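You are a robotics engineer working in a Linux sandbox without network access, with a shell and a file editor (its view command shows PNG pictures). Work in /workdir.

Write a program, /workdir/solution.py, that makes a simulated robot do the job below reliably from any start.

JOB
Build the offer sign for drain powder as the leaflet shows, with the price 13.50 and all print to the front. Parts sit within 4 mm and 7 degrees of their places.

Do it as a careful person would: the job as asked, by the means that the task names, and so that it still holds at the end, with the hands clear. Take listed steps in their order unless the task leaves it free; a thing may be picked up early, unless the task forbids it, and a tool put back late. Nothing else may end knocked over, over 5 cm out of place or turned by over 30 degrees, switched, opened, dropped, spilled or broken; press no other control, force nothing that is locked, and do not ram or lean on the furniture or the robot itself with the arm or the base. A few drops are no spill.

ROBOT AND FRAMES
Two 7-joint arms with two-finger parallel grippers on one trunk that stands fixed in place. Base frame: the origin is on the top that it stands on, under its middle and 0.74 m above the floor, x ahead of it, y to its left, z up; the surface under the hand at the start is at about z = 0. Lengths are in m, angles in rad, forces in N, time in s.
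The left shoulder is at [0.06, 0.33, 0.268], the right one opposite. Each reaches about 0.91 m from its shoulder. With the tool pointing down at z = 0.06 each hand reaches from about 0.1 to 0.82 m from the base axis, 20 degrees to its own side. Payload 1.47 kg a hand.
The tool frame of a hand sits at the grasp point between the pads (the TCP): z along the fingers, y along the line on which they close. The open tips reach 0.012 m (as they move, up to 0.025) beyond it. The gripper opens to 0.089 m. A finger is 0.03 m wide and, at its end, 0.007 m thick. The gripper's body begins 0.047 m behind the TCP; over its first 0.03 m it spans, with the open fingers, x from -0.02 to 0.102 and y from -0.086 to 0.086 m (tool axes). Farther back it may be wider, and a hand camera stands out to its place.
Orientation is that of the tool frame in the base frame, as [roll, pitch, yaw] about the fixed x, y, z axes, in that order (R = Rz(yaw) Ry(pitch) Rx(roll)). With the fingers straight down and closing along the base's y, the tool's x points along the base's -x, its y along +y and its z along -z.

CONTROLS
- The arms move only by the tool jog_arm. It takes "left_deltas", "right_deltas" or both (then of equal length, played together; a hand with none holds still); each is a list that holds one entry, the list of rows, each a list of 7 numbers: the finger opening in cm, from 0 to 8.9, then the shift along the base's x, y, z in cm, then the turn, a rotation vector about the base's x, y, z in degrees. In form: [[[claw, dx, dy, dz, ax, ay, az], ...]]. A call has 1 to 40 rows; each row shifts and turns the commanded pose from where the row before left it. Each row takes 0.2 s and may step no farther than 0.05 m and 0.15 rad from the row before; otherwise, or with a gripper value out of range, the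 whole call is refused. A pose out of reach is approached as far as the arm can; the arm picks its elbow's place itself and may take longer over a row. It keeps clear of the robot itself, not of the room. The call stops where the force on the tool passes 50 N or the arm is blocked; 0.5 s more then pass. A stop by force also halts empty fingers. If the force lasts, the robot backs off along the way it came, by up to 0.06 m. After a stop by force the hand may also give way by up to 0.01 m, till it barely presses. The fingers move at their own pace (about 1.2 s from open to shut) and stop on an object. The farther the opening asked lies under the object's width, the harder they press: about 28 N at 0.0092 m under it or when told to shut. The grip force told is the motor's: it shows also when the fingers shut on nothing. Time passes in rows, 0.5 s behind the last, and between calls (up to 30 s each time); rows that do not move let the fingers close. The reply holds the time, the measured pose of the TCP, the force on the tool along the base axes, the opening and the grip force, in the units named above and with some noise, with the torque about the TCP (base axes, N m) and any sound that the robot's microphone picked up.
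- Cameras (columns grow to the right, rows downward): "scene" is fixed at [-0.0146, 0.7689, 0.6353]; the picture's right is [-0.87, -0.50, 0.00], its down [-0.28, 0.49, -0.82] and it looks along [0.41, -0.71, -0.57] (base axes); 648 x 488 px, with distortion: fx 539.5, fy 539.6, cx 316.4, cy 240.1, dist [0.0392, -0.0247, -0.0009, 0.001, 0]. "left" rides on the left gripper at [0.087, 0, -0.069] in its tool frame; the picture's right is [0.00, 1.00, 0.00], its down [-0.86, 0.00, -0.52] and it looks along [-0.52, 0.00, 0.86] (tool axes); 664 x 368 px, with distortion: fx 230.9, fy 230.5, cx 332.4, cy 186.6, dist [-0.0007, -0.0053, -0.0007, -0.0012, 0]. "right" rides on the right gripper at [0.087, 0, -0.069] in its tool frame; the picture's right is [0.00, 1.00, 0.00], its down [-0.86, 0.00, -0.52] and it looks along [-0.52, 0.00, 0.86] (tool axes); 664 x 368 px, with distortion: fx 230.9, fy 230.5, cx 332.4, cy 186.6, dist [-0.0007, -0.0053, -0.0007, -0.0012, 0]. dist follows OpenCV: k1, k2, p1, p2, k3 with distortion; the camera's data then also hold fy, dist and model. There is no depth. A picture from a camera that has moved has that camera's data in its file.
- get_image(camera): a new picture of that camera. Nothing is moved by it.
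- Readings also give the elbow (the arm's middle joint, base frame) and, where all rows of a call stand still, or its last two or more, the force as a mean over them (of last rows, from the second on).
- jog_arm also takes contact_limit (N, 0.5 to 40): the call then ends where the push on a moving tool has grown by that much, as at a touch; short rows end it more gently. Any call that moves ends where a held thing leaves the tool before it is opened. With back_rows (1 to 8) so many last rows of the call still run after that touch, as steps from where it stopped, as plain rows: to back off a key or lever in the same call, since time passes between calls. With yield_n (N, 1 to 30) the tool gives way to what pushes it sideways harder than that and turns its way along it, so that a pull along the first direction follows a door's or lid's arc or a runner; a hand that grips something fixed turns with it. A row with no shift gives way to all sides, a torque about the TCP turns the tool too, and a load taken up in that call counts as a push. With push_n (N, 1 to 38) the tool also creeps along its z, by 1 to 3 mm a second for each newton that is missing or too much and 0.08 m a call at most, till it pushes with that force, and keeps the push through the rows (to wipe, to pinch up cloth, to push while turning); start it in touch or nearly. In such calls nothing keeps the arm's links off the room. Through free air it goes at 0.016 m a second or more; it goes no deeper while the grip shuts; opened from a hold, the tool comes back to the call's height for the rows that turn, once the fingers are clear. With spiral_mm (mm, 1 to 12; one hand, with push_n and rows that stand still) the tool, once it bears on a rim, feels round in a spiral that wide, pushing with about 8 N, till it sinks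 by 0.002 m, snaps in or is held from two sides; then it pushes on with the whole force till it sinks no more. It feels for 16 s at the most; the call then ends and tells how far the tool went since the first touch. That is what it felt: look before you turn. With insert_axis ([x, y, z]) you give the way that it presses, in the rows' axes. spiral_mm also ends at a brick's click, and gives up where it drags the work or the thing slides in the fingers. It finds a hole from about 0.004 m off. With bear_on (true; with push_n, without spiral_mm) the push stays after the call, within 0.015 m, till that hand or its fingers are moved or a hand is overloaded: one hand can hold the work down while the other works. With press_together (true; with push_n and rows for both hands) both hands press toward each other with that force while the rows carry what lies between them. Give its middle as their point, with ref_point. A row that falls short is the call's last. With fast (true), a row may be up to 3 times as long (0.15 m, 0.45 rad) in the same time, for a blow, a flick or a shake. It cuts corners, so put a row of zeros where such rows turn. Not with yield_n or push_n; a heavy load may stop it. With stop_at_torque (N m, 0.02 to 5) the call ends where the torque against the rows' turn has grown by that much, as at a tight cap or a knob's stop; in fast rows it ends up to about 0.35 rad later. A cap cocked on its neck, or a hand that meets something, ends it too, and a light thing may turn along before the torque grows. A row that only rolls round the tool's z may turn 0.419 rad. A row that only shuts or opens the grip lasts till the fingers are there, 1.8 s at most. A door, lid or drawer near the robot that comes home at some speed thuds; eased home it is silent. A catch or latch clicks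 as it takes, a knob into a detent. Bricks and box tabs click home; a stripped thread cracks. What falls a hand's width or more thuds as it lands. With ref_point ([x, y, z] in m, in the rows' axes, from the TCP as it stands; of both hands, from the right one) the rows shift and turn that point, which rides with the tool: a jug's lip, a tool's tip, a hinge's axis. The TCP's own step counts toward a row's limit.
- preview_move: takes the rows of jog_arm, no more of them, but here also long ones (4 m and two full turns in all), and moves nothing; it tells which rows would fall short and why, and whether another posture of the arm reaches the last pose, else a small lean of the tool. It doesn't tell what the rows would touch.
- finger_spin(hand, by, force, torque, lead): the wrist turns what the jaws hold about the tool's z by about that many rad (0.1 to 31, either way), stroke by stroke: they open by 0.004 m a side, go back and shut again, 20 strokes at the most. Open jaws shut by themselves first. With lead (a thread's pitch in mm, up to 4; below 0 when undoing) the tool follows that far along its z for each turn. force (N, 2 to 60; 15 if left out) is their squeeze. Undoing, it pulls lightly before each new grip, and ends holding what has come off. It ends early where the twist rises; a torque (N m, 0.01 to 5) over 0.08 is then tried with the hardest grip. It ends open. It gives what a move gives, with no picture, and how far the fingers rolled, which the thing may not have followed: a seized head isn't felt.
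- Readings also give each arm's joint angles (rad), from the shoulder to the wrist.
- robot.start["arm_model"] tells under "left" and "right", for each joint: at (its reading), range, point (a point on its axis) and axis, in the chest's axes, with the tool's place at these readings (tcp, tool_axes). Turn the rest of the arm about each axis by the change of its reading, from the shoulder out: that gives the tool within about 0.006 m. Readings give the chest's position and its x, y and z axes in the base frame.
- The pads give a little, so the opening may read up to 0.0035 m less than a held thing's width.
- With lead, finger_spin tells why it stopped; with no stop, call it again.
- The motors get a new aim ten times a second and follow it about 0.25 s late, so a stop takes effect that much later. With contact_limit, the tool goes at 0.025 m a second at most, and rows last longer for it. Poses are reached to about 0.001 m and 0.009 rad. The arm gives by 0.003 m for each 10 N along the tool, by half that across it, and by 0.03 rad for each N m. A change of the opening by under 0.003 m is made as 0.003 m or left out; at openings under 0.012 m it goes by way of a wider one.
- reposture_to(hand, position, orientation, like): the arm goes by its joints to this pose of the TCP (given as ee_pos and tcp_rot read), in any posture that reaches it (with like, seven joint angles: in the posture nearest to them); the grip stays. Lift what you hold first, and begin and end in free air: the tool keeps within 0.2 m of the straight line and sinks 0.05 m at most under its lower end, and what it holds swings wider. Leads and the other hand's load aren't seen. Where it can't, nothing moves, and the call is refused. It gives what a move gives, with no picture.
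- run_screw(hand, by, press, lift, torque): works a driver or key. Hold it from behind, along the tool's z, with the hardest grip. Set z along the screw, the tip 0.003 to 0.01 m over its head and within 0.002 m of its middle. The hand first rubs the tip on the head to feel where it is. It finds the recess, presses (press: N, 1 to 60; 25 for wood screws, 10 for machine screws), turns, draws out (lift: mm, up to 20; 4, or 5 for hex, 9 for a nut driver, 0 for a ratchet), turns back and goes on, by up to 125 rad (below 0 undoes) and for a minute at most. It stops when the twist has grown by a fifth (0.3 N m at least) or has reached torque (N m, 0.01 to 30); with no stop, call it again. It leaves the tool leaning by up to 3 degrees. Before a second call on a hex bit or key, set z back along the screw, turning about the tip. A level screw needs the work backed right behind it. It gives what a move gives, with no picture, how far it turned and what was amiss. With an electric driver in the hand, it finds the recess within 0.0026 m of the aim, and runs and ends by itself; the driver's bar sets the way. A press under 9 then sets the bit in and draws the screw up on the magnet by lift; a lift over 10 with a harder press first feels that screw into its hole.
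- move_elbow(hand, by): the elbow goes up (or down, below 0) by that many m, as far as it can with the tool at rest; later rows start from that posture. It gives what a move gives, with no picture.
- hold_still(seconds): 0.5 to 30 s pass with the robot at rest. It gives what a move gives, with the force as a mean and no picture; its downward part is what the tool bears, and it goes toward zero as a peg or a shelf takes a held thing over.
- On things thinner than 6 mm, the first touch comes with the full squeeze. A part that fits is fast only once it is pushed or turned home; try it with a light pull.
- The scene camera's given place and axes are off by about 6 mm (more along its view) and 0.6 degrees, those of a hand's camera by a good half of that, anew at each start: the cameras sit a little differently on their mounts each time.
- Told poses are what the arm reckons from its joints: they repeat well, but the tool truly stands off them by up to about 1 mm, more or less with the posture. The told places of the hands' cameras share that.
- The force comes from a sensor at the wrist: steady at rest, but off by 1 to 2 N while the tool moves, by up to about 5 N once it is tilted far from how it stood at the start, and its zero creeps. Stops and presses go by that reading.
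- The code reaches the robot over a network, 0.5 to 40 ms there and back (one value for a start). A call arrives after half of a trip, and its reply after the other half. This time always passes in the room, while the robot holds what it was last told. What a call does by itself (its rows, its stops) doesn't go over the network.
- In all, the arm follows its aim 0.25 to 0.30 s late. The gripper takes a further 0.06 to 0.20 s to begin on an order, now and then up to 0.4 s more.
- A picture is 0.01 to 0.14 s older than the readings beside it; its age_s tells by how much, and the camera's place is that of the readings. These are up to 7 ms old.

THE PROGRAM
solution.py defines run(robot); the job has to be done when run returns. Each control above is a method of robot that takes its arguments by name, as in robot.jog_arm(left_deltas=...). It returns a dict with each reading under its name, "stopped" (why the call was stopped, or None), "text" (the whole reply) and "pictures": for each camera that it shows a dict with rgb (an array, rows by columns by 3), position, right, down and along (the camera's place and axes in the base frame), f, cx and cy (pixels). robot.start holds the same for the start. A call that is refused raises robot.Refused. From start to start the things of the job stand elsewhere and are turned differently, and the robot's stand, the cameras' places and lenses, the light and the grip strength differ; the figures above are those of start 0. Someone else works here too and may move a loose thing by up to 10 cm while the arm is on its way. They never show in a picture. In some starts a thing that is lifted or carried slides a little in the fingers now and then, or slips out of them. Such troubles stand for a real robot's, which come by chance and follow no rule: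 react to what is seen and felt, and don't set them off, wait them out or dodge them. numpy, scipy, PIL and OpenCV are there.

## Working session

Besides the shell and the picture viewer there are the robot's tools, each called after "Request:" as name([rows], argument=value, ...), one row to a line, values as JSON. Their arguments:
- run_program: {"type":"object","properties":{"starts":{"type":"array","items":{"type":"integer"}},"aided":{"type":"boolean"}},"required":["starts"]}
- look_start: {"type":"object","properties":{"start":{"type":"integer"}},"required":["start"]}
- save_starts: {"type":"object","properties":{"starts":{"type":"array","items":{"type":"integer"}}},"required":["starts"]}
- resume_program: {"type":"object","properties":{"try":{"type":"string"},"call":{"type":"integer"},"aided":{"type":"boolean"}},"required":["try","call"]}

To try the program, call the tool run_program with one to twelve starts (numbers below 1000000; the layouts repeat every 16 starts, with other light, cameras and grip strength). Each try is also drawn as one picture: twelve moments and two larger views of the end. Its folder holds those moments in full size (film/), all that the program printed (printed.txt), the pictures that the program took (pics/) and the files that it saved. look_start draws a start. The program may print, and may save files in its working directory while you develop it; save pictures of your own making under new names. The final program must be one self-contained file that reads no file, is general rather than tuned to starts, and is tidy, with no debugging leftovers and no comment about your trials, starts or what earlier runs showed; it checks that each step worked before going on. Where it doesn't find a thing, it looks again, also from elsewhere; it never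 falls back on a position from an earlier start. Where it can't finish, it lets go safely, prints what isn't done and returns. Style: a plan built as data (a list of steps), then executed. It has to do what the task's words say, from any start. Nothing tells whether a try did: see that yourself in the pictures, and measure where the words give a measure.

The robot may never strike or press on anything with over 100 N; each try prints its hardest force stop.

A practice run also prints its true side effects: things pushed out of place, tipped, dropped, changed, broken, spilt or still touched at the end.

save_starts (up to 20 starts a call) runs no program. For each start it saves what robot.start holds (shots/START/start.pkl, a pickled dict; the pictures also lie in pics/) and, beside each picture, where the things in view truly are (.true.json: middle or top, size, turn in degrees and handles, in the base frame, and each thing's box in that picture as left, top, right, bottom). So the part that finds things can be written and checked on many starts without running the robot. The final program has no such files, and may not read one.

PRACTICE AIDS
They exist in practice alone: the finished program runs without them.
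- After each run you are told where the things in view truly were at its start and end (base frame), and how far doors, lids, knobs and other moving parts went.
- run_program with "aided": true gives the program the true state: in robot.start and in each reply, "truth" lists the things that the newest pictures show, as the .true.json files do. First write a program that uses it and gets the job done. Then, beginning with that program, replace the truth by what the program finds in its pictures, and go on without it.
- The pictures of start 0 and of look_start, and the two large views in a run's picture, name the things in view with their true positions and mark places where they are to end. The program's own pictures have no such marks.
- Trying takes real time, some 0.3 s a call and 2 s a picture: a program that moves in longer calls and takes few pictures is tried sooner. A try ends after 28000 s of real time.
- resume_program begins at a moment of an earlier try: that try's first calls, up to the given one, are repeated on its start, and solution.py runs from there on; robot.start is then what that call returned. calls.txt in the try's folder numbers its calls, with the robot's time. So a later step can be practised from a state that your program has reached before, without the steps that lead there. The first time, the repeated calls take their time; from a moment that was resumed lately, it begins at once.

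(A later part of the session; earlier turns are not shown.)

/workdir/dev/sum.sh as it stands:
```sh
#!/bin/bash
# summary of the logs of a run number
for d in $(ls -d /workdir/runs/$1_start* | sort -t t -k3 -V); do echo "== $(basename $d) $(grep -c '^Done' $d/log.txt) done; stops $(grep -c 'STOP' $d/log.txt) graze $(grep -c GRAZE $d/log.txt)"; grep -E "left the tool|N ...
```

Request:
run_program(starts=[15,4], aided=true)

```text
start 15: the program ran to its end; ended at 364 s after 228 calls; force stops 0; side effects: none; picture: runs/024_start15/film.png
truly, at the start (base frame, m): sign post middle [0.298, 0.084, 0.066], turned -111.0 degrees; sign head middle [0.177, -0.307, 0.02], turned -66.0 degrees; figure one tile middle [0.469, 0.156, 0.038], turned -84.0 degrees; figure three tile middle [0.463, 0.21, 0.038], turned -84.0 degrees; figure five tile middle [0.391, 0.229, 0.038], turned -84.0 degrees; figure zero tile middle [0.408, 0.068, 0.038], turned -84.0 degrees; offer card middle [0.479, -0.396, 0.067], turned -85.0 degrees; drain powder card middle [0.402, -0.312, 0.036], turned -85.0 degrees; figure eight tile middle [0.397, 0.176, 0.038], turned -84.0 degrees; figure seven tile middle [0.475, 0.103, 0.038], turned -84.0 degrees; figure two tile middle [0.402, 0.122, 0.038], turned -84.0 degrees; figure holder middle [0.434, 0.152, 0.009], turned -84.0 degrees; leaflet middle [0.627, -0.208, 0.133], turned -87.0 degrees; sign base middle [0.32, -0.1, 0.021], turned -90.0 degrees; card holder middle [0.442, -0.369, 0.011], turned -85.0 degrees; post holder middle [0.298, 0.084, 0.015], turned -111.0 degrees
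truly, at the end (base frame, m): sign post middle [0.332, -0.1, 0.074], turned 90.0 degrees; sign head middle [0.184, -0.319, 0.02], turned -67.0 degrees; figure zero tile middle [0.408, 0.068, 0.038], turned -84.0 degrees; offer card middle [0.479, -0.396, 0.067], turned -85.0 degrees; drain powder card middle [0.281, -0.1, 0.04], turned -90.0 degrees
While fitting the head: the right arm did not arrive: None.
While fitting the head: the right arm did not arrive: None.
While fitting the head: the right arm did not arrive: None.
While fitting the head: the right arm did not arrive: None.
While fitting the head: the head had shifted in the fingers.
While fitting the head: the right hand fell short.
Stopped: it failed 6 times. Not done: fit the head, fit the figure 1, fit the figure 3, fit the figure 5, fit the figure 0, fit the offer card, check the sign.

start 4: the program ran to its end; ended at 619 s after 417 calls; force stops 0; side effects: none; picture: runs/024_start4/film.png
truly, at the start (base frame, m): sign post middle [0.198, 0.133, 0.066], turned -128.0 degrees; sign head middle [0.135, -0.16, 0.02], turned 100.0 degrees; figure one tile middle [0.438, 0.345, 0.038], turned -94.0 degrees; figure three tile middle [0.441, 0.399, 0.038], turned -94.0 degrees; figure five tile middle [0.373, 0.431, 0.038], turned -94.0 degrees; figure zero tile middle [0.362, 0.27, 0.038], turned -94.0 degrees; offer card middle [0.431, -0.22, 0.067], turned -104.0 degrees; drain powder card middle [0.385, -0.116, 0.036], turned -104.0 degrees; figure eight tile middle [0.37, 0.377, 0.038], turned -94.0 degrees; figure two tile middle [0.366, 0.323, 0.038], turned -94.0 degrees; leaflet middle [0.634, 0.123, 0.133], turned -93.0 degrees; figure holder middle [0.403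, 0.348, 0.009], turned -94.0 degrees; figure seven tile middle [0.434, 0.291, 0.038], turned -94.0 degrees; sign base middle [0.32, 0.1, 0.021], turned -90.0 degrees; card holder middle [0.404, -0.182, 0.011], turned -104.0 degrees; floor cleaner card middle [0.356, -0.232, 0.036], turned -104.0 degrees
truly, at the end (base frame, m): sign post middle [0.332, 0.1, 0.074], turned 90.0 degrees; sign head middle [0.332, 0.1, 0.134], turned -90.0 degrees; figure one tile middle [0.323, 0.163, 0.173], turned -90.0 degrees; figure three tile middle [0.323, 0.124, 0.173], turned -90.0 degrees; figure five tile middle [0.323, 0.076, 0.173], turned -90.0 degrees; figure zero tile middle [0.323, 0.037, 0.173], turned -90.0 degrees; offer card middle [0.34, 0.1, 0.201], turned -90.0 degrees; drain powder card middle [0.28, 0.1, 0.04], turned -90.0 degrees
While fitting the figure 5: the figure 5 did not meet the head.
While fitting the figure 0: the figure 0 did not meet the head.
While fitting the figure 0: the figure 0 did not meet the head.
```

```bash
cd /workdir; dev/sum.sh 024
```

```text
== 024_start4 10 done; stops 13 graze 0
While fitting the figure 5: the figure 5 did not meet the head.
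While fitting the figure 0: the figure 0 did not meet the head.
While fitting the figure 0: the figure 0 did not meet the head.
== 024_start15 3 done; stops 3 graze 0
   [172] follow_held False 0.99 head err [-0.4 -3.1  0.7] yaw -0.3 tilt 18
While fitting the head: the right arm did not arrive: None.
   [178] follow_held False 0.37 head err [ 2.2 -2.2  9.4] yaw -1.2 tilt 8
While fitting the head: the right arm did not arrive: None.
   [184] follow_held False 0.57 head err [ 1.2 -2.9  8.2] yaw -1.4 tilt 15
While fitting the head: the right arm did not arrive: None.
   [190] follow_held False 0.49 head err [ 2.8 -3.1 16.7] yaw -2.2 tilt 15
While fitting the head: the right arm did not arrive: None.
   [196] follow_held False 0.35 head err [ 2.9 -1.4 19.8] yaw -3.1 tilt 19
   [203] put_back PUTBACK
While fitting the head: the head had shifted in the fingers.
While fitting the head: the right hand fell short.
Stopped: it failed 6 times. Not done: fit the head, fit the figure 1, fit the figure 3, fit the figure 5, fit the figure 0, fit the offer card, check the sign.
```

```bash
cd /workdir; sed -n '/hold head/,$p' runs/024_start15/log.txt | cut -c1-190 | head -30; sed -n '160,178p;203,228p' runs/024_start15/calls.txt | cut -c1-150; grep -E "STOP|insert|meet" runs/024_start4/log.txt | cut -c1-200
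```

```text
   [144] choose_hold head right shift 30 pitch 40 x -1
   [158] follow True head by [-0.7 -0.9 -0.1] 0.94 head err [-0.5 -0.4 -0.1] yaw -0.2 tilt 0 |
   [161] follow True head by [ 0.3  0.  -0.4] 0.93 head err [-0.2 -0.4 -0.5] yaw -0.3 tilt 0 |
   [167] held head err [-0.1 -0.6 -1. ] yaw 0.6 tilt 0 w 0.034
   [167] follow_held True 0.93 head err [-0.6 -0.7 -0.8] yaw 0.4 tilt 0
   [172] held head err [-0.7 -0.3  7.8] yaw -0.1 tilt 18 w 0.034
   [172] follow_held False 0.99 head err [-0.4 -3.1  0.7] yaw -0.3 tilt 18
While fitting the head: the right arm did not arrive: None.
   [178] held head err [ 0.4 -2.8  9.3] yaw -0.2 tilt 8 w 0.034
   [178] follow_held False 0.37 head err [ 2.2 -2.2  9.4] yaw -1.2 tilt 8
While fitting the head: the right arm did not arrive: None.
   [184] held head err [ 1.5 -2.  10.3] yaw -1.1 tilt 15 w 0.034
   [184] follow_held False 0.57 head err [ 1.2 -2.9  8.2] yaw -1.4 tilt 15
While fitting the head: the right arm did not arrive: None.
   [190] held head err [ 1.6 -3.5 12. ] yaw -1.3 tilt 15 w 0.034
   [190] follow_held False 0.49 head err [ 2.8 -3.1 16.7] yaw -2.2 tilt 15
While fitting the head: the right arm did not arrive: None.
   [196] held head err [ 2.2 -1.8 17.1] yaw -2.2 tilt 19 w 0.034
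   [196] follow_held False 0.35 head err [ 2.9 -1.4 19.8] yaw -3.1 tilt 19
   [201] jog_arm STOP stopped in row 5 (right hand): the force on the tool changed by as much as  [ 0.6  0.7 -0.5] [ 189.1 -334.6   98.2] w 0.034 t 320.3
   [203] put_back PUTBACK
   [210] search True head 0.95 head err [ 0.6 -1.3 -0. ] yaw -0.0 tilt 0
While fitting the head: the head had shifted in the fingers.
   [210] choose_hold head right shift 12 pitch 40 x -1
   [216] follow True head by [-1.2 -0.3 -0.1] 0.95 head err [-0.6 -1.6 -0.1] yaw 0.2 tilt 0 |
While fitting the head: the right hand fell short.
Stopped: it failed 6 times. Not done: fit the head, fit the figure 1, fit the figure 3, fit the figure 5, fit the figure 0, fit the offer card, check the sign.
160 258.2 s preview_move
161 258.2 s get_image
162 259.2 s jog_arm
163 264.3 s jog_arm
164 264.3 s get_image
165 265.3 s jog_arm
166 267.7 s jog_arm
167 269.0 s jog_arm
168 271.2 s jog_arm
169 273.5 s jog_arm
170 273.5 s get_image
171 274.6 s jog_arm
172 276.3 s reposture_to
173 277.4 s reposture_to
174 278.1 s jog_arm
175 278.1 s get_image
176 279.3 s jog_arm
177 281.1 s reposture_to
178 283.6 s reposture_to
203 314.6 s jog_arm
204 320.3 s jog_arm
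205 321.4 s jog_arm
206 322.6 s jog_arm
207 323.9 s jog_arm
208 327.8 s reposture_to
209 328.5 s jog_arm
210 328.5 s get_image
211 332.3 s reposture_to
212 333.0 s jog_arm
213 333.0 s get_image
214 340.1 s jog_arm
215 343.0 s reposture_to
216 344.7 s reposture_to
217 345.7 s reposture_to
218 346.4 s jog_arm
219 346.4 s preview_move
220 346.5 s get_image
221 347.4 s jog_arm
222 351.5 s jog_arm
223 352.2 s jog_arm
224 354.8 s jog_arm
225 357.3 s reposture_to
226 359.8 s reposture_to
227 362.3 s reposture_to
228 363.8 s jog_arm
   [100] jog_arm STOP stopped in row 18 (right hand): the force on the tool changed by as much as [-0.4 -0.6  0.8] [279.7  99.   62.1] w 0.0026 t 154.4
   [100] insert [-0.6 -0.   2.3] t 154.4
   [128] jog_arm STOP stopped in row 15 (right hand): the force on the tool changed by as much as [-0.1  0.3  0. ] [332.   99.4 152. ] w 0.0119 t 192.8
   [132] jog_arm STOP stopped in row 12 (right hand): the force on the tool changed by as much as [-0.4 -0.4  0.8] [335.6  97.7 155.4] w 0.0119 t 199.5
   [139] jog_arm STOP stopped in row 13 (right hand): the force on the tool changed by as much as [0.3 0.2 0.9] [332.9  99.1 153.4] w 0.0119 t 207.2
   [146] jog_arm STOP stopped in row 13 (right hand): the force on the tool changed by as much as [0.7 1.6 0.5] [331.7  99.5 152.5] w 0.0119 t 214.8
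   [153] jog_arm STOP stopped in row 10 (right hand): the force on the tool changed by as much as [-0.4 -0.8  0.4] [331.9  96.8 155.2] w 0.0119 t 221.8
   [160] jog_arm STOP stopped in row 39 (right hand): the force on the tool changed by as much as [-0.2 -0.3  0.7] [332.3 100.3 127.2] w 0.0119 t 234.6
   [160] insert [-1.2  0.2 -0.2] t 234.6
   [198] jog_arm STOP stopped in row 32 (left hand): the force on the tool changed by as much as  [-1.1  0.3  0.6] [331.6  86.5 152.2] w 0.034 t 297.2
   [198] insert [ 0.5  0.3 -1. ] t 297.2
   [226] jog_arm STOP stopped in row 24 (left hand): the force on the tool changed by as much as  [-1.3  1.   1.3] [323.4 162.7 201.4] w 0.005 t 335.6
   [226] insert [-0.   0.8  0.5] t 335.6
   [254] jog_arm STOP stopped in row 26 (left hand): the force on the tool changed by as much as  [-1.2  0.7  0.7] [323.4 123.2 199.6] w 0.005 t 378.5
   [254] insert [ 0.3  0.6 -1.7] t 378.5
While fitting the figure 5: the figure 5 did not meet the head.
   [295] jog_arm STOP stopped in row 23 (left hand): the force on the tool changed by as much as  [-1.2  0.5  1.1] [323.4  76.8 202.9] w 0.005 t 442.0
   [295] insert [0.  0.5 1.8] t 442.0
While fitting the figure 0: the figure 0 did not meet the head.
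While fitting the figure 0: the figure 0 did not meet the head.
   [345] jog_arm STOP stopped in row 25 (left hand): the force on the tool changed by as much as  [-1.  -0.2  2.3] [324.   34.7 199.3] w 0.005 t 518.6
   [345] insert [1.  0.2 0.9] t 518.6
   [382] jog_arm STOP stopped in row 23 (right hand): the force on the tool changed by as much as [ 0.5 -1.2  1.5] [341.5  94.4 262.5] w 0.0026 t 576.8
   [382] insert [0.8 0.8 4.6] t 576.8
```

```bash
cd /workdir && cat dev/p4_job.py
```

```text
# ---------------------------------------------------------------- the job

class Fitting(NamedTuple):
    """Where a part goes: its foot in the host's frame, and how deep the two overlap there."""
    part: str
    host: str
    seat: tuple
    depth: float


GRIP_DEPTH = 0.006
ATTEMPTS = 6
OVERVIEWS = [(0.32, 0.27, -180), (0.25, 0.1, 0)]
FURTHER_VIEWS = [(0.42, 0.1, -180), (0.3, 0.45, 0), (0.3, 0.2, -90), (0.3, 0.2, 90), (0.25, 0.55, -180)]
BASE_VIEWS = [(0.24, -270), (0.19, -180), (0.17, -90)]
RIM_TRIES = np.array([(0, 0), (0, 0.8), (0, -0.8), (1, 0), (-1, 0), (1, 1), (-1, -1), (1, -1), (-1, 1),
                      (2.2, 0), (-2.2, 0), (0, 1.8), (0, -1.8), (3.4, 0), (-3.4, 0)]) / 1000
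ON_THE_RIM = (0, 0.004)


def opening_for(part):
    return part.size[1] + 0.024


def grips(arm, part):
    return max(part.size[1] - 0.004, 0.001) < arm.width < part.size[1] + 0.002


def fills_view(part):
    """Whether a part in the fingers hides from the hand's camera what lies under it."""
    return part.size[1] > 0.02


def holds_for(part):
    """Ways to take a part by its faces, as the tool's pose in its frame, with a cost; cheapest first."""
    width, _, height = part.size
    holds = []
    for pitch, shift, flip in itertools.product((0, 15, 30, 40), (0, 12, -12, 30, -30, 45, -45), (0, np.pi)):
        if abs(shift) / 1000 <= max(width / 2 - 0.02, 0):
            hold = frame((shift / 1000, 0, height - GRIP_DEPTH), (0, 0, flip)) @ DOWN
            holds.append((pitch / 20 + abs(shift) / 40 + (shift / 40) ** 2,
                          hold @ frame(turn=(0, np.radians(pitch), 0))))
    return sorted(holds, key=lambda each: each[0])


class Pickup(NamedTuple):
    """Where the part in hand came from, and the pose in which it was gripped."""
    parent: Body
    place: np.ndarray
    grasp: np.ndarray


class Job:
    def __init__(self, robot):
        self.rig, self.scene = Rig(robot), Scene()
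        self.arms, self.kit = list(self.rig.arms.values()), self.scene.kit
        self.pickup = None

    # ------------------------------------------------------------ getting about

    def held_by(self, arm):
        return next((body for body in self.kit.values() if body.parent is arm), None)

    def obstacles(self, but=None):
        return [block for body in self.scene.bodies if body is not but and body.root.parent is None
                for block in body.blocks()]

    def tallest(self, but=None):
        return max([0.13] + [edge_points([block], 1)[:, 2].max() for block in self.obstacles(but)])

    def clear_height(self, pose, part=None, hold=None):
        """The height of the TCP at which a hand, and the part it holds so, pass just over all of the kit."""
        hand = hand_blocks(pose, 0) + (part.blocks(pose @ inverse(hold)) if part else [])
        return self.tallest(part) + (0.035 if part else 0.02) + pose[2, 3] - edge_points(hand, 1)[:, 2].min()

    def may_graze_leaflet(self, arm, route):
        if self.scene.leaflet is None:
            return True
        part = self.held_by(arm)
        hand = edge_points(hand_blocks(np.eye(4), arm.claw) + (part.blocks(part.place) if part else []), 0.03)
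        return distances(np.vstack([apply(pose, hand) for pose in arm.sweep(route)]), [self.scene.leaflet]).min() < 0.06

    def cross(self, arm, goal):
        """Takes a hand with its load over all things to a pose."""
        part = self.held_by(arm)
        load = (part, inverse(part.place)) if part else ()
        height = max(self.clear_height(pose, *load) for pose in (arm.pose, goal)) + (0.055 if part else 0.07)
        arm.rise(height)
        route = arm.route(goal, height)
        if self.may_graze_leaflet(arm, route):
            height += max(LEAFLET_TOP - self.tallest(part) - 0.02, 0)
            arm.rise(height)
            route = arm.route(goal, height)
        for pose, posture in route:
            arm.swing(pose, posture)
        arm.set_claw(arm.claw)

    def park(self, arm):
        if not arm.is_at(arm.parking, 0.01, 0.1):
            self.cross(arm, arm.parking)

    def travel(self, arm, goal):
        self.park(arm.other)
        self.cross(arm, goal)

    # ------------------------------------------------------------ looking

    def look(self, arm):
        return Shot(self.rig.call("get_image", camera=arm.side)["pictures"][arm.side], arm)

    def looks(self, views):
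        """A picture from each pair of arm and pose that can be reached."""
        for arm, pose in views:
            if np.isfinite(arm.postures_for([pose])[1]):
                try:
                    self.travel(arm, pose)
                except NoWay:
                    continue
                yield self.look(arm)

    def overviews(self, arms, spots):
        return [(arm, hand_down(x, arm.sign * y, 0.4, np.radians(yaw))) for arm in arms for x, y, yaw in spots]

    def views_round(self, arm, spot):
        """Views of a spot on the table from four sides."""
        poses = [hand_down(*spot[:2], 0.4, yaw) @ frame((0.08, 0, 0)) for yaw in np.radians([-180, 0, -90, 90])]
        return [(each, pose) for each in (arm, arm.other) for pose in poses]

    def front_views(self, body, height):
        """Views of a body's front at a height, with the nearer arm first."""
        arms = sorted(self.arms, key=lambda arm: -arm.sign * body.pose[1, 3])
        views = []
        for arm, slope, side in itertools.product(arms, (42, 30), (0, 25, -25)):
            pose = (body.pose @ frame((0, 0, height), (0, 0, np.radians(90 + side))) @ DOWN
                    @ frame(turn=(0, np.radians(25 - slope), 0)) @ frame((0.033, 0, -0.22)))
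            views.append((arm, raised(pose, max(self.clear_height(pose) - pose[2, 3], 0))))
        return views

    def find(self, body, shots, views):
        """Locates a body in the pictures at hand or, failing that, in new ones from the views."""
        more = self.looks(views)
        while len(shots) < 2 or not self.scene.search(shots, body):
            shot = next(more, None)
            if shot is None:
                raise Trouble(f"the {body.name} is not to be found")
            shots = [*shots[-2:], shot]

    def find_again(self, arm, root):
        """Looks round for a thing that is not where it was."""
        self.find(root, [], self.views_round(arm, root.pose[:3, 3])
                  + self.overviews([arm, arm.other], OVERVIEWS + FURTHER_VIEWS))

    def examine(self, body, test, height=0.03, views=8):
        """Looks at a body's front, from so many places at the most, till a picture passes a test."""
        for _ in range(3):
            for shot in itertools.islice(self.looks(self.front_views(body, height)), views):
                if not self.scene.follow(shot, body.root):
                    self.find_again(shot.arm, body.root)
                    break
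                if test(shot):
                    return True
            else:
                break
        return False

    def calibrate(self, arm):
        """Measures how a camera sits on its hand, from views of the base. Returns the pictures."""
        base = self.kit["base"]
        for _ in range(3):
            arm.mount, arm.calibrated = np.eye(4), False
            shots = list(self.looks(self.overviews([arm], OVERVIEWS)))
            self.find(base, shots, self.overviews([arm], FURTHER_VIEWS))
            x, y = base.pose[:2, 3]
            close = list(self.looks([(arm, hand_down(x, y, z, np.radians(yaw))) for z, yaw in BASE_VIEWS]))
            self.scene.calibrate(shots + close)
            if close and all(least_match(shot, [base], self.scene.bodies) > 0.5 for shot in close):
                return shots + close
        raise Trouble(f"the {arm.side} camera's views of the base do not agree")

    def survey(self):
        """Finds all things and reads their print."""
        for arm in self.arms:
            arm.rise(0.33)
        shots = [shot for arm in self.arms for shot in self.calibrate(arm)]
        for name in ("head", "card holder", "figure holder", "post holder"):
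            self.find(self.kit[name], shots, self.overviews(self.arms[::-1], FURTHER_VIEWS))
        self.scene.calibrate(shots, NARROW)
        ahead = [shot for shot in shots if shot.camera[0, 2] > 0.4 and shot.camera[2, 3] > 0.4]
        self.scene.leaflet = seek_leaflet(ahead, self.scene.bodies)
        if not (any(map(self.scene.read_cards, shots)) or self.examine(self.kit["card holder"], self.scene.read_cards)):
            raise Trouble("the product cards cannot be told apart")
        if not self.examine(self.kit["figure holder"], self.scene.read_figures):
            raise Trouble("the figures cannot be read")

    # ------------------------------------------------------------ taking

    def choose_hold(self, part, seat, refused=()):
        """The arm and the hold that serve best both where the part is and at its seat."""
        things = self.obstacles(part) + [self.scene.leaflet] * (self.scene.leaflet is not None)
        best, choice = np.inf, None
        for cost, hold in holds_for(part):
            ends = [part.pose @ hold, seat @ hold]
            if cost >= best:
                break
            gap = min(gap_between(hand_blocks(pose, opening_for(part)), things) for pose in ends)
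            if gap < 0.002:
                continue
            for arm in self.arms:
                if any(arm is other and np.allclose(hold, same) for other, same in refused):
                    continue
                total = cost + 100 * max(0.012 - gap, 0)
                for pose in ends:
                    if total < best:
                        heights = np.linspace(pose[2, 3], self.clear_height(pose, part, hold) + 0.055, 4)
                        total += arm.postures_for([at_height(pose, z) for z in heights], things)[1]
                if total < best:
                    best, choice = total, (arm, hold)
        if choice is None:
            raise Trouble(f"no hand reaches the {part.name}")
        return choice

    def approach(self, part, seat):
        """Brings a hand over a part, ready to take it. Returns the arm and the hold."""
        refused = []
        while True:
            arm, hold = self.choose_hold(part, seat, refused)
            grasp = part.pose @ hold
            arm.set_claw(opening_for(part))
            try:
                self.travel(arm, at_height(grasp, self.clear_height(grasp)))
                if arm.can_move(grasp):
                    return arm, hold
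            except NoWay:
                pass
            refused.append((arm, hold))

    def take(self, part, seat):
        """Picks a part up and lifts it clear."""
        arm, hold = self.approach(part, seat)
        root = part.root
        for lift in (0.04, 0):
            if not self.scene.follow(self.look(arm), root):
                self.find_again(arm, root)
                raise Trouble(f"the {root.name} was not where it had been")
            goal = raised(part.pose @ hold, lift)
            arm.move(at_height(goal, arm.aim[2, 3]))
            arm.move(goal, contact_limit=6)
        arm.set_claw(0)
        if not grips(arm, part):
            arm.set_claw(max(opening_for(part), arm.width + 0.01))
            self.find_again(arm, root)
            raise Trouble(f"the fingers did not close on the {part.name}")
        self.pickup = Pickup(part.parent, part.place, arm.aim.copy())
        off = twist(hold @ inverse(arm.pose) @ part.pose) * (1, 0, 1, 0, 1, 0)
        part.put(arm.pose @ inverse(hold) @ frame(off[:3], off[3:]), arm)
        arm.move(raised(arm.aim, 0.035), contact_limit=12)
        arm.rise(self.clear_height(arm.aim, part, hold))
        self.check_hold(arm, part, self.look(arm) if fills_view(part) else None)

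    def check_hold(self, arm, part, shot=None):
        if not grips(arm, part):
            raise Trouble(f"the {part.name} has left the fingers")
        if shot and fills_view(part) and not self.scene.follow_held(shot, part):
            self.put_back(arm, part)
            self.find_again(arm, part)
            raise Trouble(f"the {part.name} had shifted in the fingers")

    def let_go(self, arm, part, parent, place):
        arm.set_claw(opening_for(part))
        part.parent, part.place = parent, place
        arm.move(raised(arm.aim, 0.05))

    def put_back(self, arm, part):
        """Sets the part in hand down where it came from."""
        parent, place, grasp = self.pickup
        self.travel(arm, at_height(grasp, self.clear_height(grasp, part, inverse(part.place))))
        if not arm.feel(raised(grasp, 0.04), 6):
            arm.feel(raised(grasp, -0.004), 4, 0.001)
        self.let_go(arm, part, parent, place)

    def seek(self, arm, part, fitting):
        """Finds out whether a part that is out of the fingers stands where it came from or in its seat."""
        home, seat = self.pickup[:2], (self.kit[fitting.host], frame(fitting.seat))
        near_home = np.linalg.norm(arm.pose[:2, 3] - self.pickup.grasp[:2, 3]) < 0.03
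        part.parent, part.place = home
        arm.rise(self.clear_height(arm.pose))
        arm.set_claw(OPEN)
        for part.parent, part.place in [home, seat] if near_home else [seat, home]:
            if part.parent is None:
                return self.find_again(arm, part)
            if self.examine(part, lambda shot: self.scene.shows(shot, part), views=3):
                return
        part.put(None)
        raise Trouble(f"the {part.name} is neither in its holder nor in its seat")

    # ------------------------------------------------------------ fitting

    def sight_host(self, shot, part, host):
        self.check_hold(shot.arm, part, shot)
        if not self.scene.follow(shot, host.root):
            self.find_again(shot.arm, host.root)
            raise Trouble(f"the {host.root.name} was not where it had been")

    def insert(self, part, fitting):
        """Brings a held part over its seat and lowers it till it stands deep in it."""
        arm, host, rim = part.parent, self.kit[fitting.host], fitting.depth

        def tool_at(height, aside=(0, 0)):
            return host.pose @ frame(np.add(fitting.seat, (*aside, height))) @ inverse(part.place)

        def foot_height():
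            return (inverse(host.pose) @ part.pose)[2, 3] - fitting.seat[2]

        def touch_down(aside):
            if not (arm.feel(tool_at(rim + 0.007, aside), 6) or arm.feel(tool_at(-0.005, aside), 4, 0.001)):
                raise Trouble(f"the {part.name} did not meet the {host.name}")
            self.check_hold(arm, part)

        high = self.clear_height(tool_at(0), part, inverse(part.place))
        sides = (0.09, -0.09) if fills_view(part) else (0,)
        shot = next(self.looks([(arm, at_height(tool_at(0, (0, side)), high)) for side in sides]), None)
        if shot is None:
            raise Trouble(f"the {arm.side} hand does not reach the {host.name}")
        self.sight_host(shot, part, host)
        for attempt, aside in enumerate(RIM_TRIES):
            arm.move(at_height(tool_at(0), arm.aim[2, 3]))
            if not arm.feel(tool_at(rim + 0.012), 6):
                if not fills_view(part):
                    self.sight_host(self.look(arm), part, host)
                arm.move(at_height(tool_at(0, aside), arm.aim[2, 3]))
                touch_down(aside)
            self.check_hold(arm, part)
            if foot_height() < rim - 0.006:
                return
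            arm.move(raised(arm.aim, 0.01 if attempt else rim + 0.008))
            if not attempt:
                # A part that has slid in the fingers also stops high: a touch on the rim tells how it hangs.
                arm.move(at_height(tool_at(0, ON_THE_RIM), arm.aim[2, 3]))
                touch_down(ON_THE_RIM)
                part.put(raised(part.pose, rim - foot_height()), arm)
                arm.move(raised(arm.aim, 0.012))
        if fills_view(part):
            self.put_back(arm, part)
        raise Trouble(f"the {part.name} did not go in")

    def assemble(self, fitting):
        """Fits a part; after a mishap it finds out how things stand and goes on from there."""
        part, host = self.kit[fitting.part], self.kit[fitting.host]
        for _ in range(ATTEMPTS):
            try:
                if isinstance(part.parent, Arm) and not grips(part.parent, part):
                    self.seek(part.parent, part, fitting)
                if part.parent is not host and not isinstance(part.parent, Arm):
                    self.take(part, host.pose @ frame(fitting.seat))
                if part.parent is not host:
                    arm = part.parent
                    self.insert(part, fitting)
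                    self.let_go(arm, part, host, frame(fitting.seat))
                    shot = self.look(arm)
                    if not (self.scene.follow(shot, host.root) and self.scene.shows(shot, part)):
                        self.seek(arm, part, fitting)
            except Trouble as trouble:
                if not part.located:
                    raise
                print(f"While fitting the {part.name}: {trouble}.")
            if part.parent is host:
                if any(other.host == part.name for other in FITTINGS):
                    self.scene.wobbly.append(part)
                return
        raise Trouble(f"it failed {ATTEMPTS} times")

    def inspect(self):
        """Looks from the front for every part of the sign, and reads the price."""
        unseen = {fitting.part for fitting in FITTINGS}

        def all_seen(shot):
            for name in sorted(unseen):
                if name.startswith("figure"):
                    scores = figure_scores(shot, self.kit[name], self.scene.bodies)
                    if scores is None or FIGURES[scores.argmax()] != name[-1]:
                        continue
                if self.scene.shows(shot, self.kit[name]):
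                    unseen.remove(name)
            return not unseen

        if not self.examine(self.kit["base"], all_seen, height=0.15, views=4):
            raise Trouble(f"no picture shows these in their places: {', '.join(sorted(unseen))}")

    def withdraw(self, arm):
        """Sets down what a hand still holds and takes it out of the way."""
        part = self.held_by(arm)
        if part and grips(arm, part):
            self.put_back(arm, part)
        self.park(arm)


PRICE = "1350"
FITTINGS = [Fitting("drain powder card", "base", (0, -0.04, 0.014), 0.0105),
            Fitting("post", "base", (0, 0.012, 0.014), 0.028),
            Fitting("head", "post", (0, 0, 0.1), 0.02),
            *(Fitting(f"figure {figure}", "head", (x, TILE_ROW, 0.026), 0.014) for figure, x in zip(PRICE, TILE_SLOTS)),
            Fitting("offer card", "head", (0, CARD_ROW, 0.024), 0.016)]
PLAN = [("find the parts", Job.survey, ()),
        *((f"fit the {fitting.part}", Job.assemble, (fitting,)) for fitting in FITTINGS),
        ("check the sign", Job.inspect, ())]


def run(robot):
    job = Job(robot)
    for done, (task, action, arguments) in enumerate(PLAN):
        try:
            action(job, *arguments)
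        except Trouble as trouble:
            print(f"Stopped: {trouble}. Not done: {', '.join(step[0] for step in PLAN[done:])}.")
            break
        print(f"Done: {task}.")
    for arm in job.arms:
        try:
            job.withdraw(arm)
        except Trouble as trouble:
            print(f"The {arm.side} hand is not clear: {trouble}.")
```

```bash
cd /workdir && cat dev/p1_model.py dev/p2_arm.py
```

```text
"""Builds the offer sign for drain powder, priced 13.50, in the order of the leaflet.

Things are found with the hand cameras by fitting box models to colours and edges. A thing's
frame has its origin under its middle, x to the right as its print is read, y to its back and
z up. Poses are 4 x 4 matrices, lengths are in m and angles in rad unless a name says degrees.
"""
import itertools
from typing import NamedTuple

import cv2
import numpy as np
from scipy.optimize import linear_sum_assignment
from scipy.spatial.transform import Rotation


class Trouble(Exception):
    """A step did not work out."""


class NoWay(Trouble):
    """An arm does not reach a pose; it stands in free air."""


# ---------------------------------------------------------------- geometry

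def frame(position=(0, 0, 0), turn=(0, 0, 0)):
    pose = np.eye(4)
    pose[:3, :3] = cv2.Rodrigues(np.array(turn, float))[0]
    pose[:3, 3] = position
    return pose


def apply(pose, points):
    return np.asarray(points) @ pose[:3, :3].T + pose[:3, 3]


def inverse(pose):
    return np.linalg.inv(pose)


def raised(pose, height):
    return frame((0, 0, height)) @ pose


def at_height(pose, height):
    return raised(pose, height - pose[2, 3])


def heading(pose):
    return np.arctan2(pose[1, 0], pose[0, 0])


def levelled(pose):
    """The pose set upright on the table."""
    return frame((*pose[:2, 3], 0), (0, 0, heading(pose)))


def turn_between(start, goal):
    """The rotation vector, in base axes, that takes one pose's axes to the other's."""
    return Rotation.from_matrix(goal[:3, :3] @ start[:3, :3].T).as_rotvec()


def twist(pose):
    """A pose as six numbers: its shift and its rotation vector."""
    return np.r_[pose[:3, 3], turn_between(np.eye(4), pose)]


DOWN = np.diag([-1.0, 1.0, -1.0, 1.0])
HALF_TURN = frame(turn=(0, 0, np.pi))


def hand_down(x, y, z, yaw):
    """Fingers down, with the hand's camera looking along the heading yaw."""
    return frame((x, y, z), (0, 0, yaw)) @ DOWN


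class Box(NamedTuple):
    x: float
    y: float
    width: float
    depth: float
    bottom: float
    top: float
    colour: str = "dark"

    def block(self, pose):
        """The box in the room, as the pose of its middle and its half sizes."""
        middle = frame((self.x, self.y, (self.bottom + self.top) / 2))
        return pose @ middle, np.array([self.width, self.depth, self.top - self.bottom]) / 2


def beam(start, end, half_width):
    """A square block from one point to another."""
    start, end = np.asarray(start, float), np.asarray(end, float)
    along = end - start
    turn = Rotation.align_vectors([along], [[0, 0, 1]])[0].as_rotvec()
    half = np.array([half_width, half_width, np.linalg.norm(along) / 2])
    return frame((start + end) / 2, turn), half


def edge_points(blocks, spacing=0.008):
    """Points along all edges of blocks."""
    points = []
    for pose, half in blocks:
        for axis in range(3):
            along = np.linspace(-1, 1, int(2 * half[axis] / spacing) + 2)
            sides = np.repeat([(-1.0, -1.0), (-1, 1), (1, -1), (1, 1)], len(along), axis=0)
            points.append(apply(pose, np.insert(sides, axis, np.tile(along, 4), axis=1) * half))
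    return np.vstack(points)


def in_blocks(points, blocks):
    """Points in the axes of every block, and the blocks' half sizes, by axis, block and point."""
    poses, halves = (np.array(each, np.float32) for each in zip(*blocks))
    turns = poses[:, :3, :3].transpose(2, 0, 1)
    local = turns @ np.float32(points).T - (turns * poses[:, :3, 3]).sum(axis=2, keepdims=True)
    return local, halves.T[..., None]


def distances(points, blocks):
    """How far each point is from the nearest block; below 0 inside one."""
    local, halves = in_blocks(points, blocks)
    outside = np.abs(local) - halves
    return (np.linalg.norm(np.maximum(outside, 0), axis=0) + np.minimum(outside.max(axis=0), 0)).min(axis=0)


def gap_between(blocks, others, spacing=0.008):
    return min(distances(edge_points(blocks, spacing), others).min(),
               distances(edge_points(others, spacing), blocks).min())


def hidden(eye, points, blocks):
    """Which points have a block between them and the eye."""
    local, halves = in_blocks(np.vstack([eye, points]), blocks)
    start, ray = local[..., :1], local[..., 1:] - local[..., :1]
    ray[ray == 0] = 1e-9
    low, high = (1e-4 - halves - start) / ray, (halves - 1e-4 - start) / ray
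    enter, leave = np.minimum(low, high).max(axis=0), np.maximum(low, high).min(axis=0)
    return ((enter < leave) & (leave > 0) & (enter < 1)).any(axis=0)


# ---------------------------------------------------------------- the kit

class Body:
    """A rigid thing of boxes, with slots in their tops. It may ride on a parent."""

    def __init__(self, name, boxes, slots=(), parent=None, place=None):
        self.name, self.boxes, self.slots = name, boxes, slots
        self.parent, self.place = parent, place
        self.edges = self._edges()

    def _edges(self):
        """Rows of: start, end and the normals of the two faces that meet there."""
        rows = []
        axes = np.eye(3)
        for box in [*self.boxes, *self.slots]:
            pose, half = box.block(np.eye(4))
            for along, (a, b) in enumerate([(1, 2), (0, 2), (0, 1)]):
                for side_a, side_b in itertools.product((-1, 1), repeat=2):
                    normals = [side_a * axes[a], side_b * axes[b]]
                    middle = pose[:3, 3] + (normals[0] + normals[1]) * half
                    if box in self.slots:
                        if along == 2 or side_b < 0:
                            continue
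                        normals = [axes[2], axes[2]]
                    reach = axes[along] * half
                    rows.append([middle - reach, middle + reach, *normals])
        return np.array(rows)

    @property
    def located(self):
        return self.place is not None and (not isinstance(self.parent, Body) or self.parent.located)

    @property
    def pose(self):
        return self.place if self.parent is None else self.parent.pose @ self.place

    @property
    def root(self):
        return self.parent.root if isinstance(self.parent, Body) else self

    @property
    def size(self):
        return np.array([self.boxes[0].width, self.boxes[0].depth, self.boxes[0].top])

    def put(self, pose, parent=None):
        self.parent = parent
        self.place = pose if parent is None else inverse(parent.pose) @ pose

    def rides_on(self, other):
        return self is other or (isinstance(self.parent, Body) and self.parent.rides_on(other))

    def blocks(self, pose=None):
        pose = self.pose if pose is None else pose
        return [box.block(pose) for box in self.boxes]


def slab(width, depth, height, colour="dark"):
    return [Box(0, 0, width, depth, 0, height, colour)]


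TILE_SLOTS = (-0.0627, -0.024, 0.024, 0.0627)
TILE_ROW, CARD_ROW = -0.0093, 0.0098
RACK = [(x * 0.054, -0.035) for x in (-1.5, -0.5, 0.5, 1.5)] + [(x * 0.054, 0.035) for x in (-1, 0, 1)]
SHEET, SHEET_LEAN = Box(0, 0, 0.42, 0.004, 0, 0.297), frame(turn=(np.radians(-28), 0, 0))
LEAFLET_TOP = 0.265


def make_kit():
    """All bodies by name, with the parts in their holders and nothing located yet."""
    base = Body("base",
                [Box(0, 0, 0.1587, 0.1088, 0.005, 0.0125), Box(0, 0.012, 0.032, 0.024, 0.0145, 0.042, "red"),
                 Box(0, -0.04, 0.11, 0.012, 0.0145, 0.0245, "red")],
                [Box(0, 0.012, 0.0206, 0.0127, 0.014, 0.042), Box(0, -0.04, 0.1005, 0.0036, 0.014, 0.0245)])
    head = Body("head", slab(0.172, 0.034, 0.04, "red"),
                [Box(0, CARD_ROW, 0.1604, 0.0036, 0.024, 0.04)]
                + [Box(x, TILE_ROW, 0.0345, 0.0055, 0.026, 0.04) for x in TILE_SLOTS])
    cards = Body("card holder", slab(0.245, 0.1, 0.022))
    figures = Body("figure holder", slab(0.215, 0.1, 0.018))
    stand = Body("post holder", slab(0.06, 0.06, 0.03))
    parts = [Body("post", slab(0.02, 0.012, 0.12, "metal"), (), stand, frame((0, 0, 0.006))),
             Body("offer card", slab(0.16, 0.003, 0.125, "yellow"), (), cards, frame((0.03, 0.035, 0.004)))]
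    parts += [Body(f"product card {k}", slab(0.1, 0.003, 0.052, "printed"), (), cards, frame((x, -0.035, 0.01)))
              for k, x in enumerate((-0.06, 0.06))]
    parts += [Body(f"tile {k}", slab(0.034, 0.005, 0.066, "white"), (), figures, frame((x, y, 0.005)))
              for k, (x, y) in enumerate(RACK)]
    return {body.name: body for body in [base, head, cards, figures, stand, *parts]}


# ---------------------------------------------------------------- the arms

OPEN = 0.089
TRUNK = [Box(-0.018, 0, 0.186, 0.06, 0.075, 0.115).block(np.eye(4)),
         Box(0, 0, 0.086, 0.086, 0, 0.075).block(np.eye(4)),
         beam((0.005, 0, 0.11), (-0.14, 0, 0.63), 0.018)]
TRUNK_POINTS = edge_points(TRUNK, 0.03)
COLUMN_ROOM = 0.07
SWING_RADIUS = 0.38
SWIVELS = np.array([0, 0.4, -0.4, 0.8, -0.8])


def finger_reach(opening):
    """How far the tips lie beyond the TCP."""
    return 0.025 - 0.013 * (opening / OPEN) ** 2.5


def hand_blocks(pose, opening):
    """Gripper body, camera and fingers."""
    boxes = [Box(-0.01, 0, 0.1, 0.11, -0.16, -0.075), Box(0.072, 0, 0.064, 0.04, -0.11, -0.047)]
    tip, side = finger_reach(opening), opening / 2
    for offset, thickness, start, end in [(0.0055, 0.011, tip - 0.06, tip), (0.0175, 0.025, -0.08, tip - 0.041),
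                                          (0.025, 0.034, -0.08, tip - 0.062)]:
        boxes += [Box(0, sign * (side + offset), 0.032, thickness, start, end) for sign in (-1, 1)]
    return [box.block(pose) for box in boxes]


class Arm:
    """One arm: its readings, its kinematics and its moves."""

    def __init__(self, rig, side):
        self.rig, self.side = rig, side
        model = rig.state["arm_model"][side]
        chest = np.array(rig.state["chest position"])
        self.rest, self.limits = np.array(model["at"]), np.array(model["range"])
        self.points, self.axes = np.array(model["point"]) + chest, np.array(model["axis"])
        self.axes /= np.linalg.norm(self.axes, axis=1, keepdims=True)
        tool_turn = Rotation.from_matrix(np.transpose(model["tool_axes"])).as_rotvec()
        self.tool = frame(np.array(model["tcp"]) + chest, tool_turn)
        self.sign = np.sign(self.points[0, 1])
        self.aim = self.pose
        self.claw = OPEN
        self.mount, self.calibrated = np.eye(4), False
        self.parking = hand_down(-0.42, self.sign * 0.46, 0.38, -self.sign * 0.3)
        self.parked = [self.column(), *self.link_blocks(self.solve(self.parking, self.seeds(self.parking))[0][0])]

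    @property
    def other(self):
        return next(arm for arm in self.rig.arms.values() if arm is not self)

    def reading(self, name):
        return np.array(self.rig.state[f"{self.side}_{name}"])

    @property
    def pose(self):
        return frame(self.reading("ee_pos"), Rotation.from_euler("xyz", self.reading("tcp_rot")).as_rotvec())

    @property
    def joints(self):
        return self.reading("joint angles")

    @property
    def width(self):
        return float(self.reading("gripper_width"))

    def chain(self, postures):
        """Tool poses, joint points and joint axes for rows of joint angles."""
        count = len(postures)
        turns = Rotation.from_rotvec((self.axes * (postures - self.rest)[..., None]).reshape(-1, 3))
        turns = turns.as_matrix().reshape(count, 7, 3, 3)
        carry = np.tile(np.eye(4), (count, 1, 1))
        points, axes = np.zeros((2, count, 7, 3))
        for joint in range(7):
            points[:, joint] = carry[:, :3, :3] @ self.points[joint] + carry[:, :3, 3]
            axes[:, joint] = carry[:, :3, :3] @ self.axes[joint]
            carry[:, :3, :3] = carry[:, :3, :3] @ turns[:, joint]
            carry[:, :3, 3] = points[:, joint] - carry[:, :3, :3] @ self.points[joint]
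        return carry @ self.tool, points, axes

    def seeds(self, goal):
        """Rough postures that face a pose, one for each swivel of the elbow."""
        x, y = goal[:2, 3] - self.points[0, :2]
        bearing = np.arctan2(y, x) * np.sign(self.axes[0, 2])
        return np.array([[bearing, -0.3, swivel, 2.2, 0, 1.2, 0] for swivel in SWIVELS])

    def solve(self, goal, seeds):
        """Postures for a pose, each keeping its seed's third joint, and which of them reach it."""
        postures = np.array(seeds, float)
        for _ in range(40):
            tools, points, axes = self.chain(postures)
            turn = Rotation.from_matrix(goal[:3, :3] @ tools[:, :3, :3].transpose(0, 2, 1)).as_rotvec()
            error = np.hstack([goal[:3, 3] - tools[:, :3, 3], 0.3 * turn])
            slope = np.concatenate([np.cross(axes, tools[:, None, :3, 3] - points), 0.3 * axes], axis=2)
            slope[:, 2] = 0
            damped = slope.transpose(0, 2, 1) @ slope + 2e-4 * np.eye(6)
            step = (slope @ np.linalg.solve(damped, error[..., None]))[..., 0]
            postures += step / np.maximum(1, np.abs(step).max(axis=1, keepdims=True) / 0.5)
            postures[:, :6] = np.clip(postures[:, :6], *self.limits[:6].T)
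        postures[:, 6] = (postures[:, 6] + np.pi) % (2 * np.pi) - np.pi
        return postures, np.linalg.norm(error, axis=1) < 0.001

    def column(self):
        shoulder = self.points[0]
        return beam(shoulder * [1, 1, 0], shoulder + [0, 0, 0.06], 0.052)

    def link_blocks(self, posture=None):
        """Upper arm, forearm and wrist."""
        points = self.chain(np.array([self.joints if posture is None else posture]))[1][0]
        return [beam(points[a], points[b], 0.045) for a, b in [(1, 3), (3, 4), (4, 6)]]

    def blocks(self):
        """The whole arm as it stands."""
        return [self.column(), *self.link_blocks(), *hand_blocks(self.pose, self.width)]

    def strain(self, posture, hand, obstacles):
        """How awkward a posture is: swivelled, near joint limits, or near the robot or things."""
        margin = np.minimum(posture - self.limits[:, 0], self.limits[:, 1] - posture)
        if margin.min() < 0.05:
            return np.inf
        upper, fore, wrist = self.link_blocks(posture)
        columns = np.array([arm.points[0, :2] for arm in (self, self.other)])
        own = min(distances(hand, [upper, *TRUNK, *self.other.parked[1:]]).min(),
                  np.linalg.norm(hand[hand[:, 2] < 0.33, None, :2] - columns, axis=2).min(initial=1) - COLUMN_ROOM,
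                  distances(edge_points([wrist], 0.04), [self.column(), *TRUNK]).min(),
                  distances(TRUNK_POINTS, [upper, fore]).min())
        room = distances(obstacles, [upper, fore, wrist]).min()
        if own < 0 or room < 0.02:
            return np.inf
        return (0.5 * abs(posture[2]) + 6 * np.maximum(0.3 - margin, 0).sum()
                + 40 * max(0.04 - own, 0) + 20 * max(0.08 - room, 0))

    def postures_for(self, goals, obstacles=()):
        """The least strained postures for a row of poses near each other, and their worst strain."""
        seeds = self.seeds(goals[0])
        obstacles = edge_points([*self.other.parked, *obstacles], 0.03)
        strains, path = np.zeros(len(seeds)), []
        for goal in goals:
            postures, reached = self.solve(goal, seeds)
            if path:
                reached &= np.abs(postures - seeds).max(axis=1) < 1.5
            strains[~reached] = np.inf
            hand = edge_points(hand_blocks(goal, 0.058), 0.02)
            for k in np.flatnonzero(np.isfinite(strains)):
                strains[k] = max(strains[k], self.strain(postures[k], hand, obstacles))
            path.append(postures)
            seeds = postures
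        best = strains.argmin()
        return [postures[best] for postures in path], strains[best]

    def rows_to(self, goal, step=0.03, turn_step=0.12):
        shift, turn = goal[:3, 3] - self.aim[:3, 3], turn_between(self.aim, goal)
        if np.linalg.norm(turn) < 0.001:
            turn = np.zeros(3)
        count = int(max(np.linalg.norm(shift) / step, np.linalg.norm(turn) / turn_step)) + 1
        return [[self.claw * 100, *(shift * 100 / count), *(np.degrees(turn) / count)]] * count

    def jog(self, rows, **options):
        """Runs rows and keeps track of the commanded pose. Returns why it stopped, if it did."""
        stopped = None
        for first in range(0, len(rows), 40):
            batch = [[float(value) for value in row] for row in rows[first:first + 40]]
            stopped = self.rig.call("jog_arm", **{f"{self.side}_deltas": [batch]}, **options)["stopped"]
            for row in np.array(batch):
                self.aim[:3, :3] = frame(turn=np.radians(row[4:]))[:3, :3] @ self.aim[:3, :3]
                self.aim[:3, 3] += row[1:4] / 100
            if stopped:
                break
        if stopped or not self.is_at(self.aim, 0.002, 0.015):
            self.aim = self.pose
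        return stopped

    def is_at(self, goal, distance, angle):
        return (np.linalg.norm(goal[:3, 3] - self.pose[:3, 3]) < distance
                and np.linalg.norm(turn_between(self.pose, goal)) < angle)

    def can_move(self, goal):
        reply = self.rig.robot.preview_move(**{f"{self.side}_deltas": [self.rows_to(goal)[:40]]})
        return "short" not in reply["text"]

    def move(self, goal, **options):
        """A straight move that has to arrive."""
        for _ in range(2):
            stopped = self.jog(self.rows_to(goal) + [[self.claw * 100] + [0] * 6], **options)
            if stopped:
                raise Trouble(f"the {self.side} hand was stopped: {stopped}")
            if self.is_at(goal, 0.002, 0.015):
                return
        raise Trouble(f"the {self.side} hand fell short")

    def feel(self, goal, force, step=0.03):
        """A straight move that ends at a touch of this force. Returns whether it touched."""
        return bool(self.jog(self.rows_to(goal, step), contact_limit=force))

    def set_claw(self, opening):
        self.claw = opening
        self.jog([[opening * 100] + [0] * 6])

    def swing(self, goal, posture):
        """A move by the joints through free air."""
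        try:
            reply = self.rig.call("reposture_to", hand=self.side, position=goal[:3, 3].tolist(),
                                  orientation=Rotation.from_matrix(goal[:3, :3]).as_euler("xyz").tolist(),
                                  like=posture.tolist())
        except self.rig.robot.Refused as refusal:
            raise NoWay(f"the {self.side} arm finds no way: {refusal}") from None
        arrived = not reply["stopped"] and self.is_at(goal, 0.003, 0.02)
        self.aim = goal.copy() if arrived else self.pose
        if not arrived:
            raise Trouble(f"the {self.side} arm did not arrive: {reply['stopped']}")

    def rise(self, height):
        """Goes straight up; where the arm can't, it does the rest by its joints."""
        goal = raised(self.aim, height - self.aim[2, 3])
        if height - self.aim[2, 3] > 0.003:
            stopped = self.jog(self.rows_to(goal))
            if stopped:
                raise Trouble(f"the {self.side} hand was stopped: {stopped}")
            if self.pose[2, 3] < height - 0.03:
                self.swing(goal, self.joints)

    def route(self, goal, height):
        """Pairs of pose and posture that lead across at a height, near the shoulder, and down to a goal."""
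        goals = [goal] if goal[2, 3] > height - 0.003 else [goal, at_height(goal, height)]
        postures, strain = self.postures_for(goals)
        if not np.isfinite(strain):
            raise NoWay(f"the {self.side} arm does not reach there")
        route, change = [], postures[-1] - self.joints
        stages = int(abs(change[0] + change[2]) / 0.9) + 1
        for stage in range(1, stages):
            posture = self.joints + change * stage / stages
            pose, shoulder = self.chain(posture[None])[0][0], self.points[0, :2]
            pose[:2, 3] = shoulder + SWING_RADIUS * (pose[:2, 3] - shoulder) / np.linalg.norm(pose[:2, 3] - shoulder)
            pose[2, 3] = max(pose[2, 3], height + 0.05)
            route.append((pose, self.solve(pose, [posture])[0][0]))
        return route + list(zip(goals[::-1], postures[::-1]))

    def sweep(self, route):
        """Poses that the tool passes on a route."""
        postures = [self.joints, *(posture for _, posture in route)]
        return self.chain(np.vstack([np.linspace(a, b, 12) for a, b in zip(postures, postures[1:])]))[0]


class Rig:
    """The robot with its newest readings."""

    def __init__(self, robot):
        self.robot, self.state = robot, dict(robot.start)
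        self.arms = {side: Arm(self, side) for side in ("right", "left")}

    def call(self, control, **arguments):
        reply = getattr(self.robot, control)(**arguments)
        self.state.update(reply)
        return reply
```

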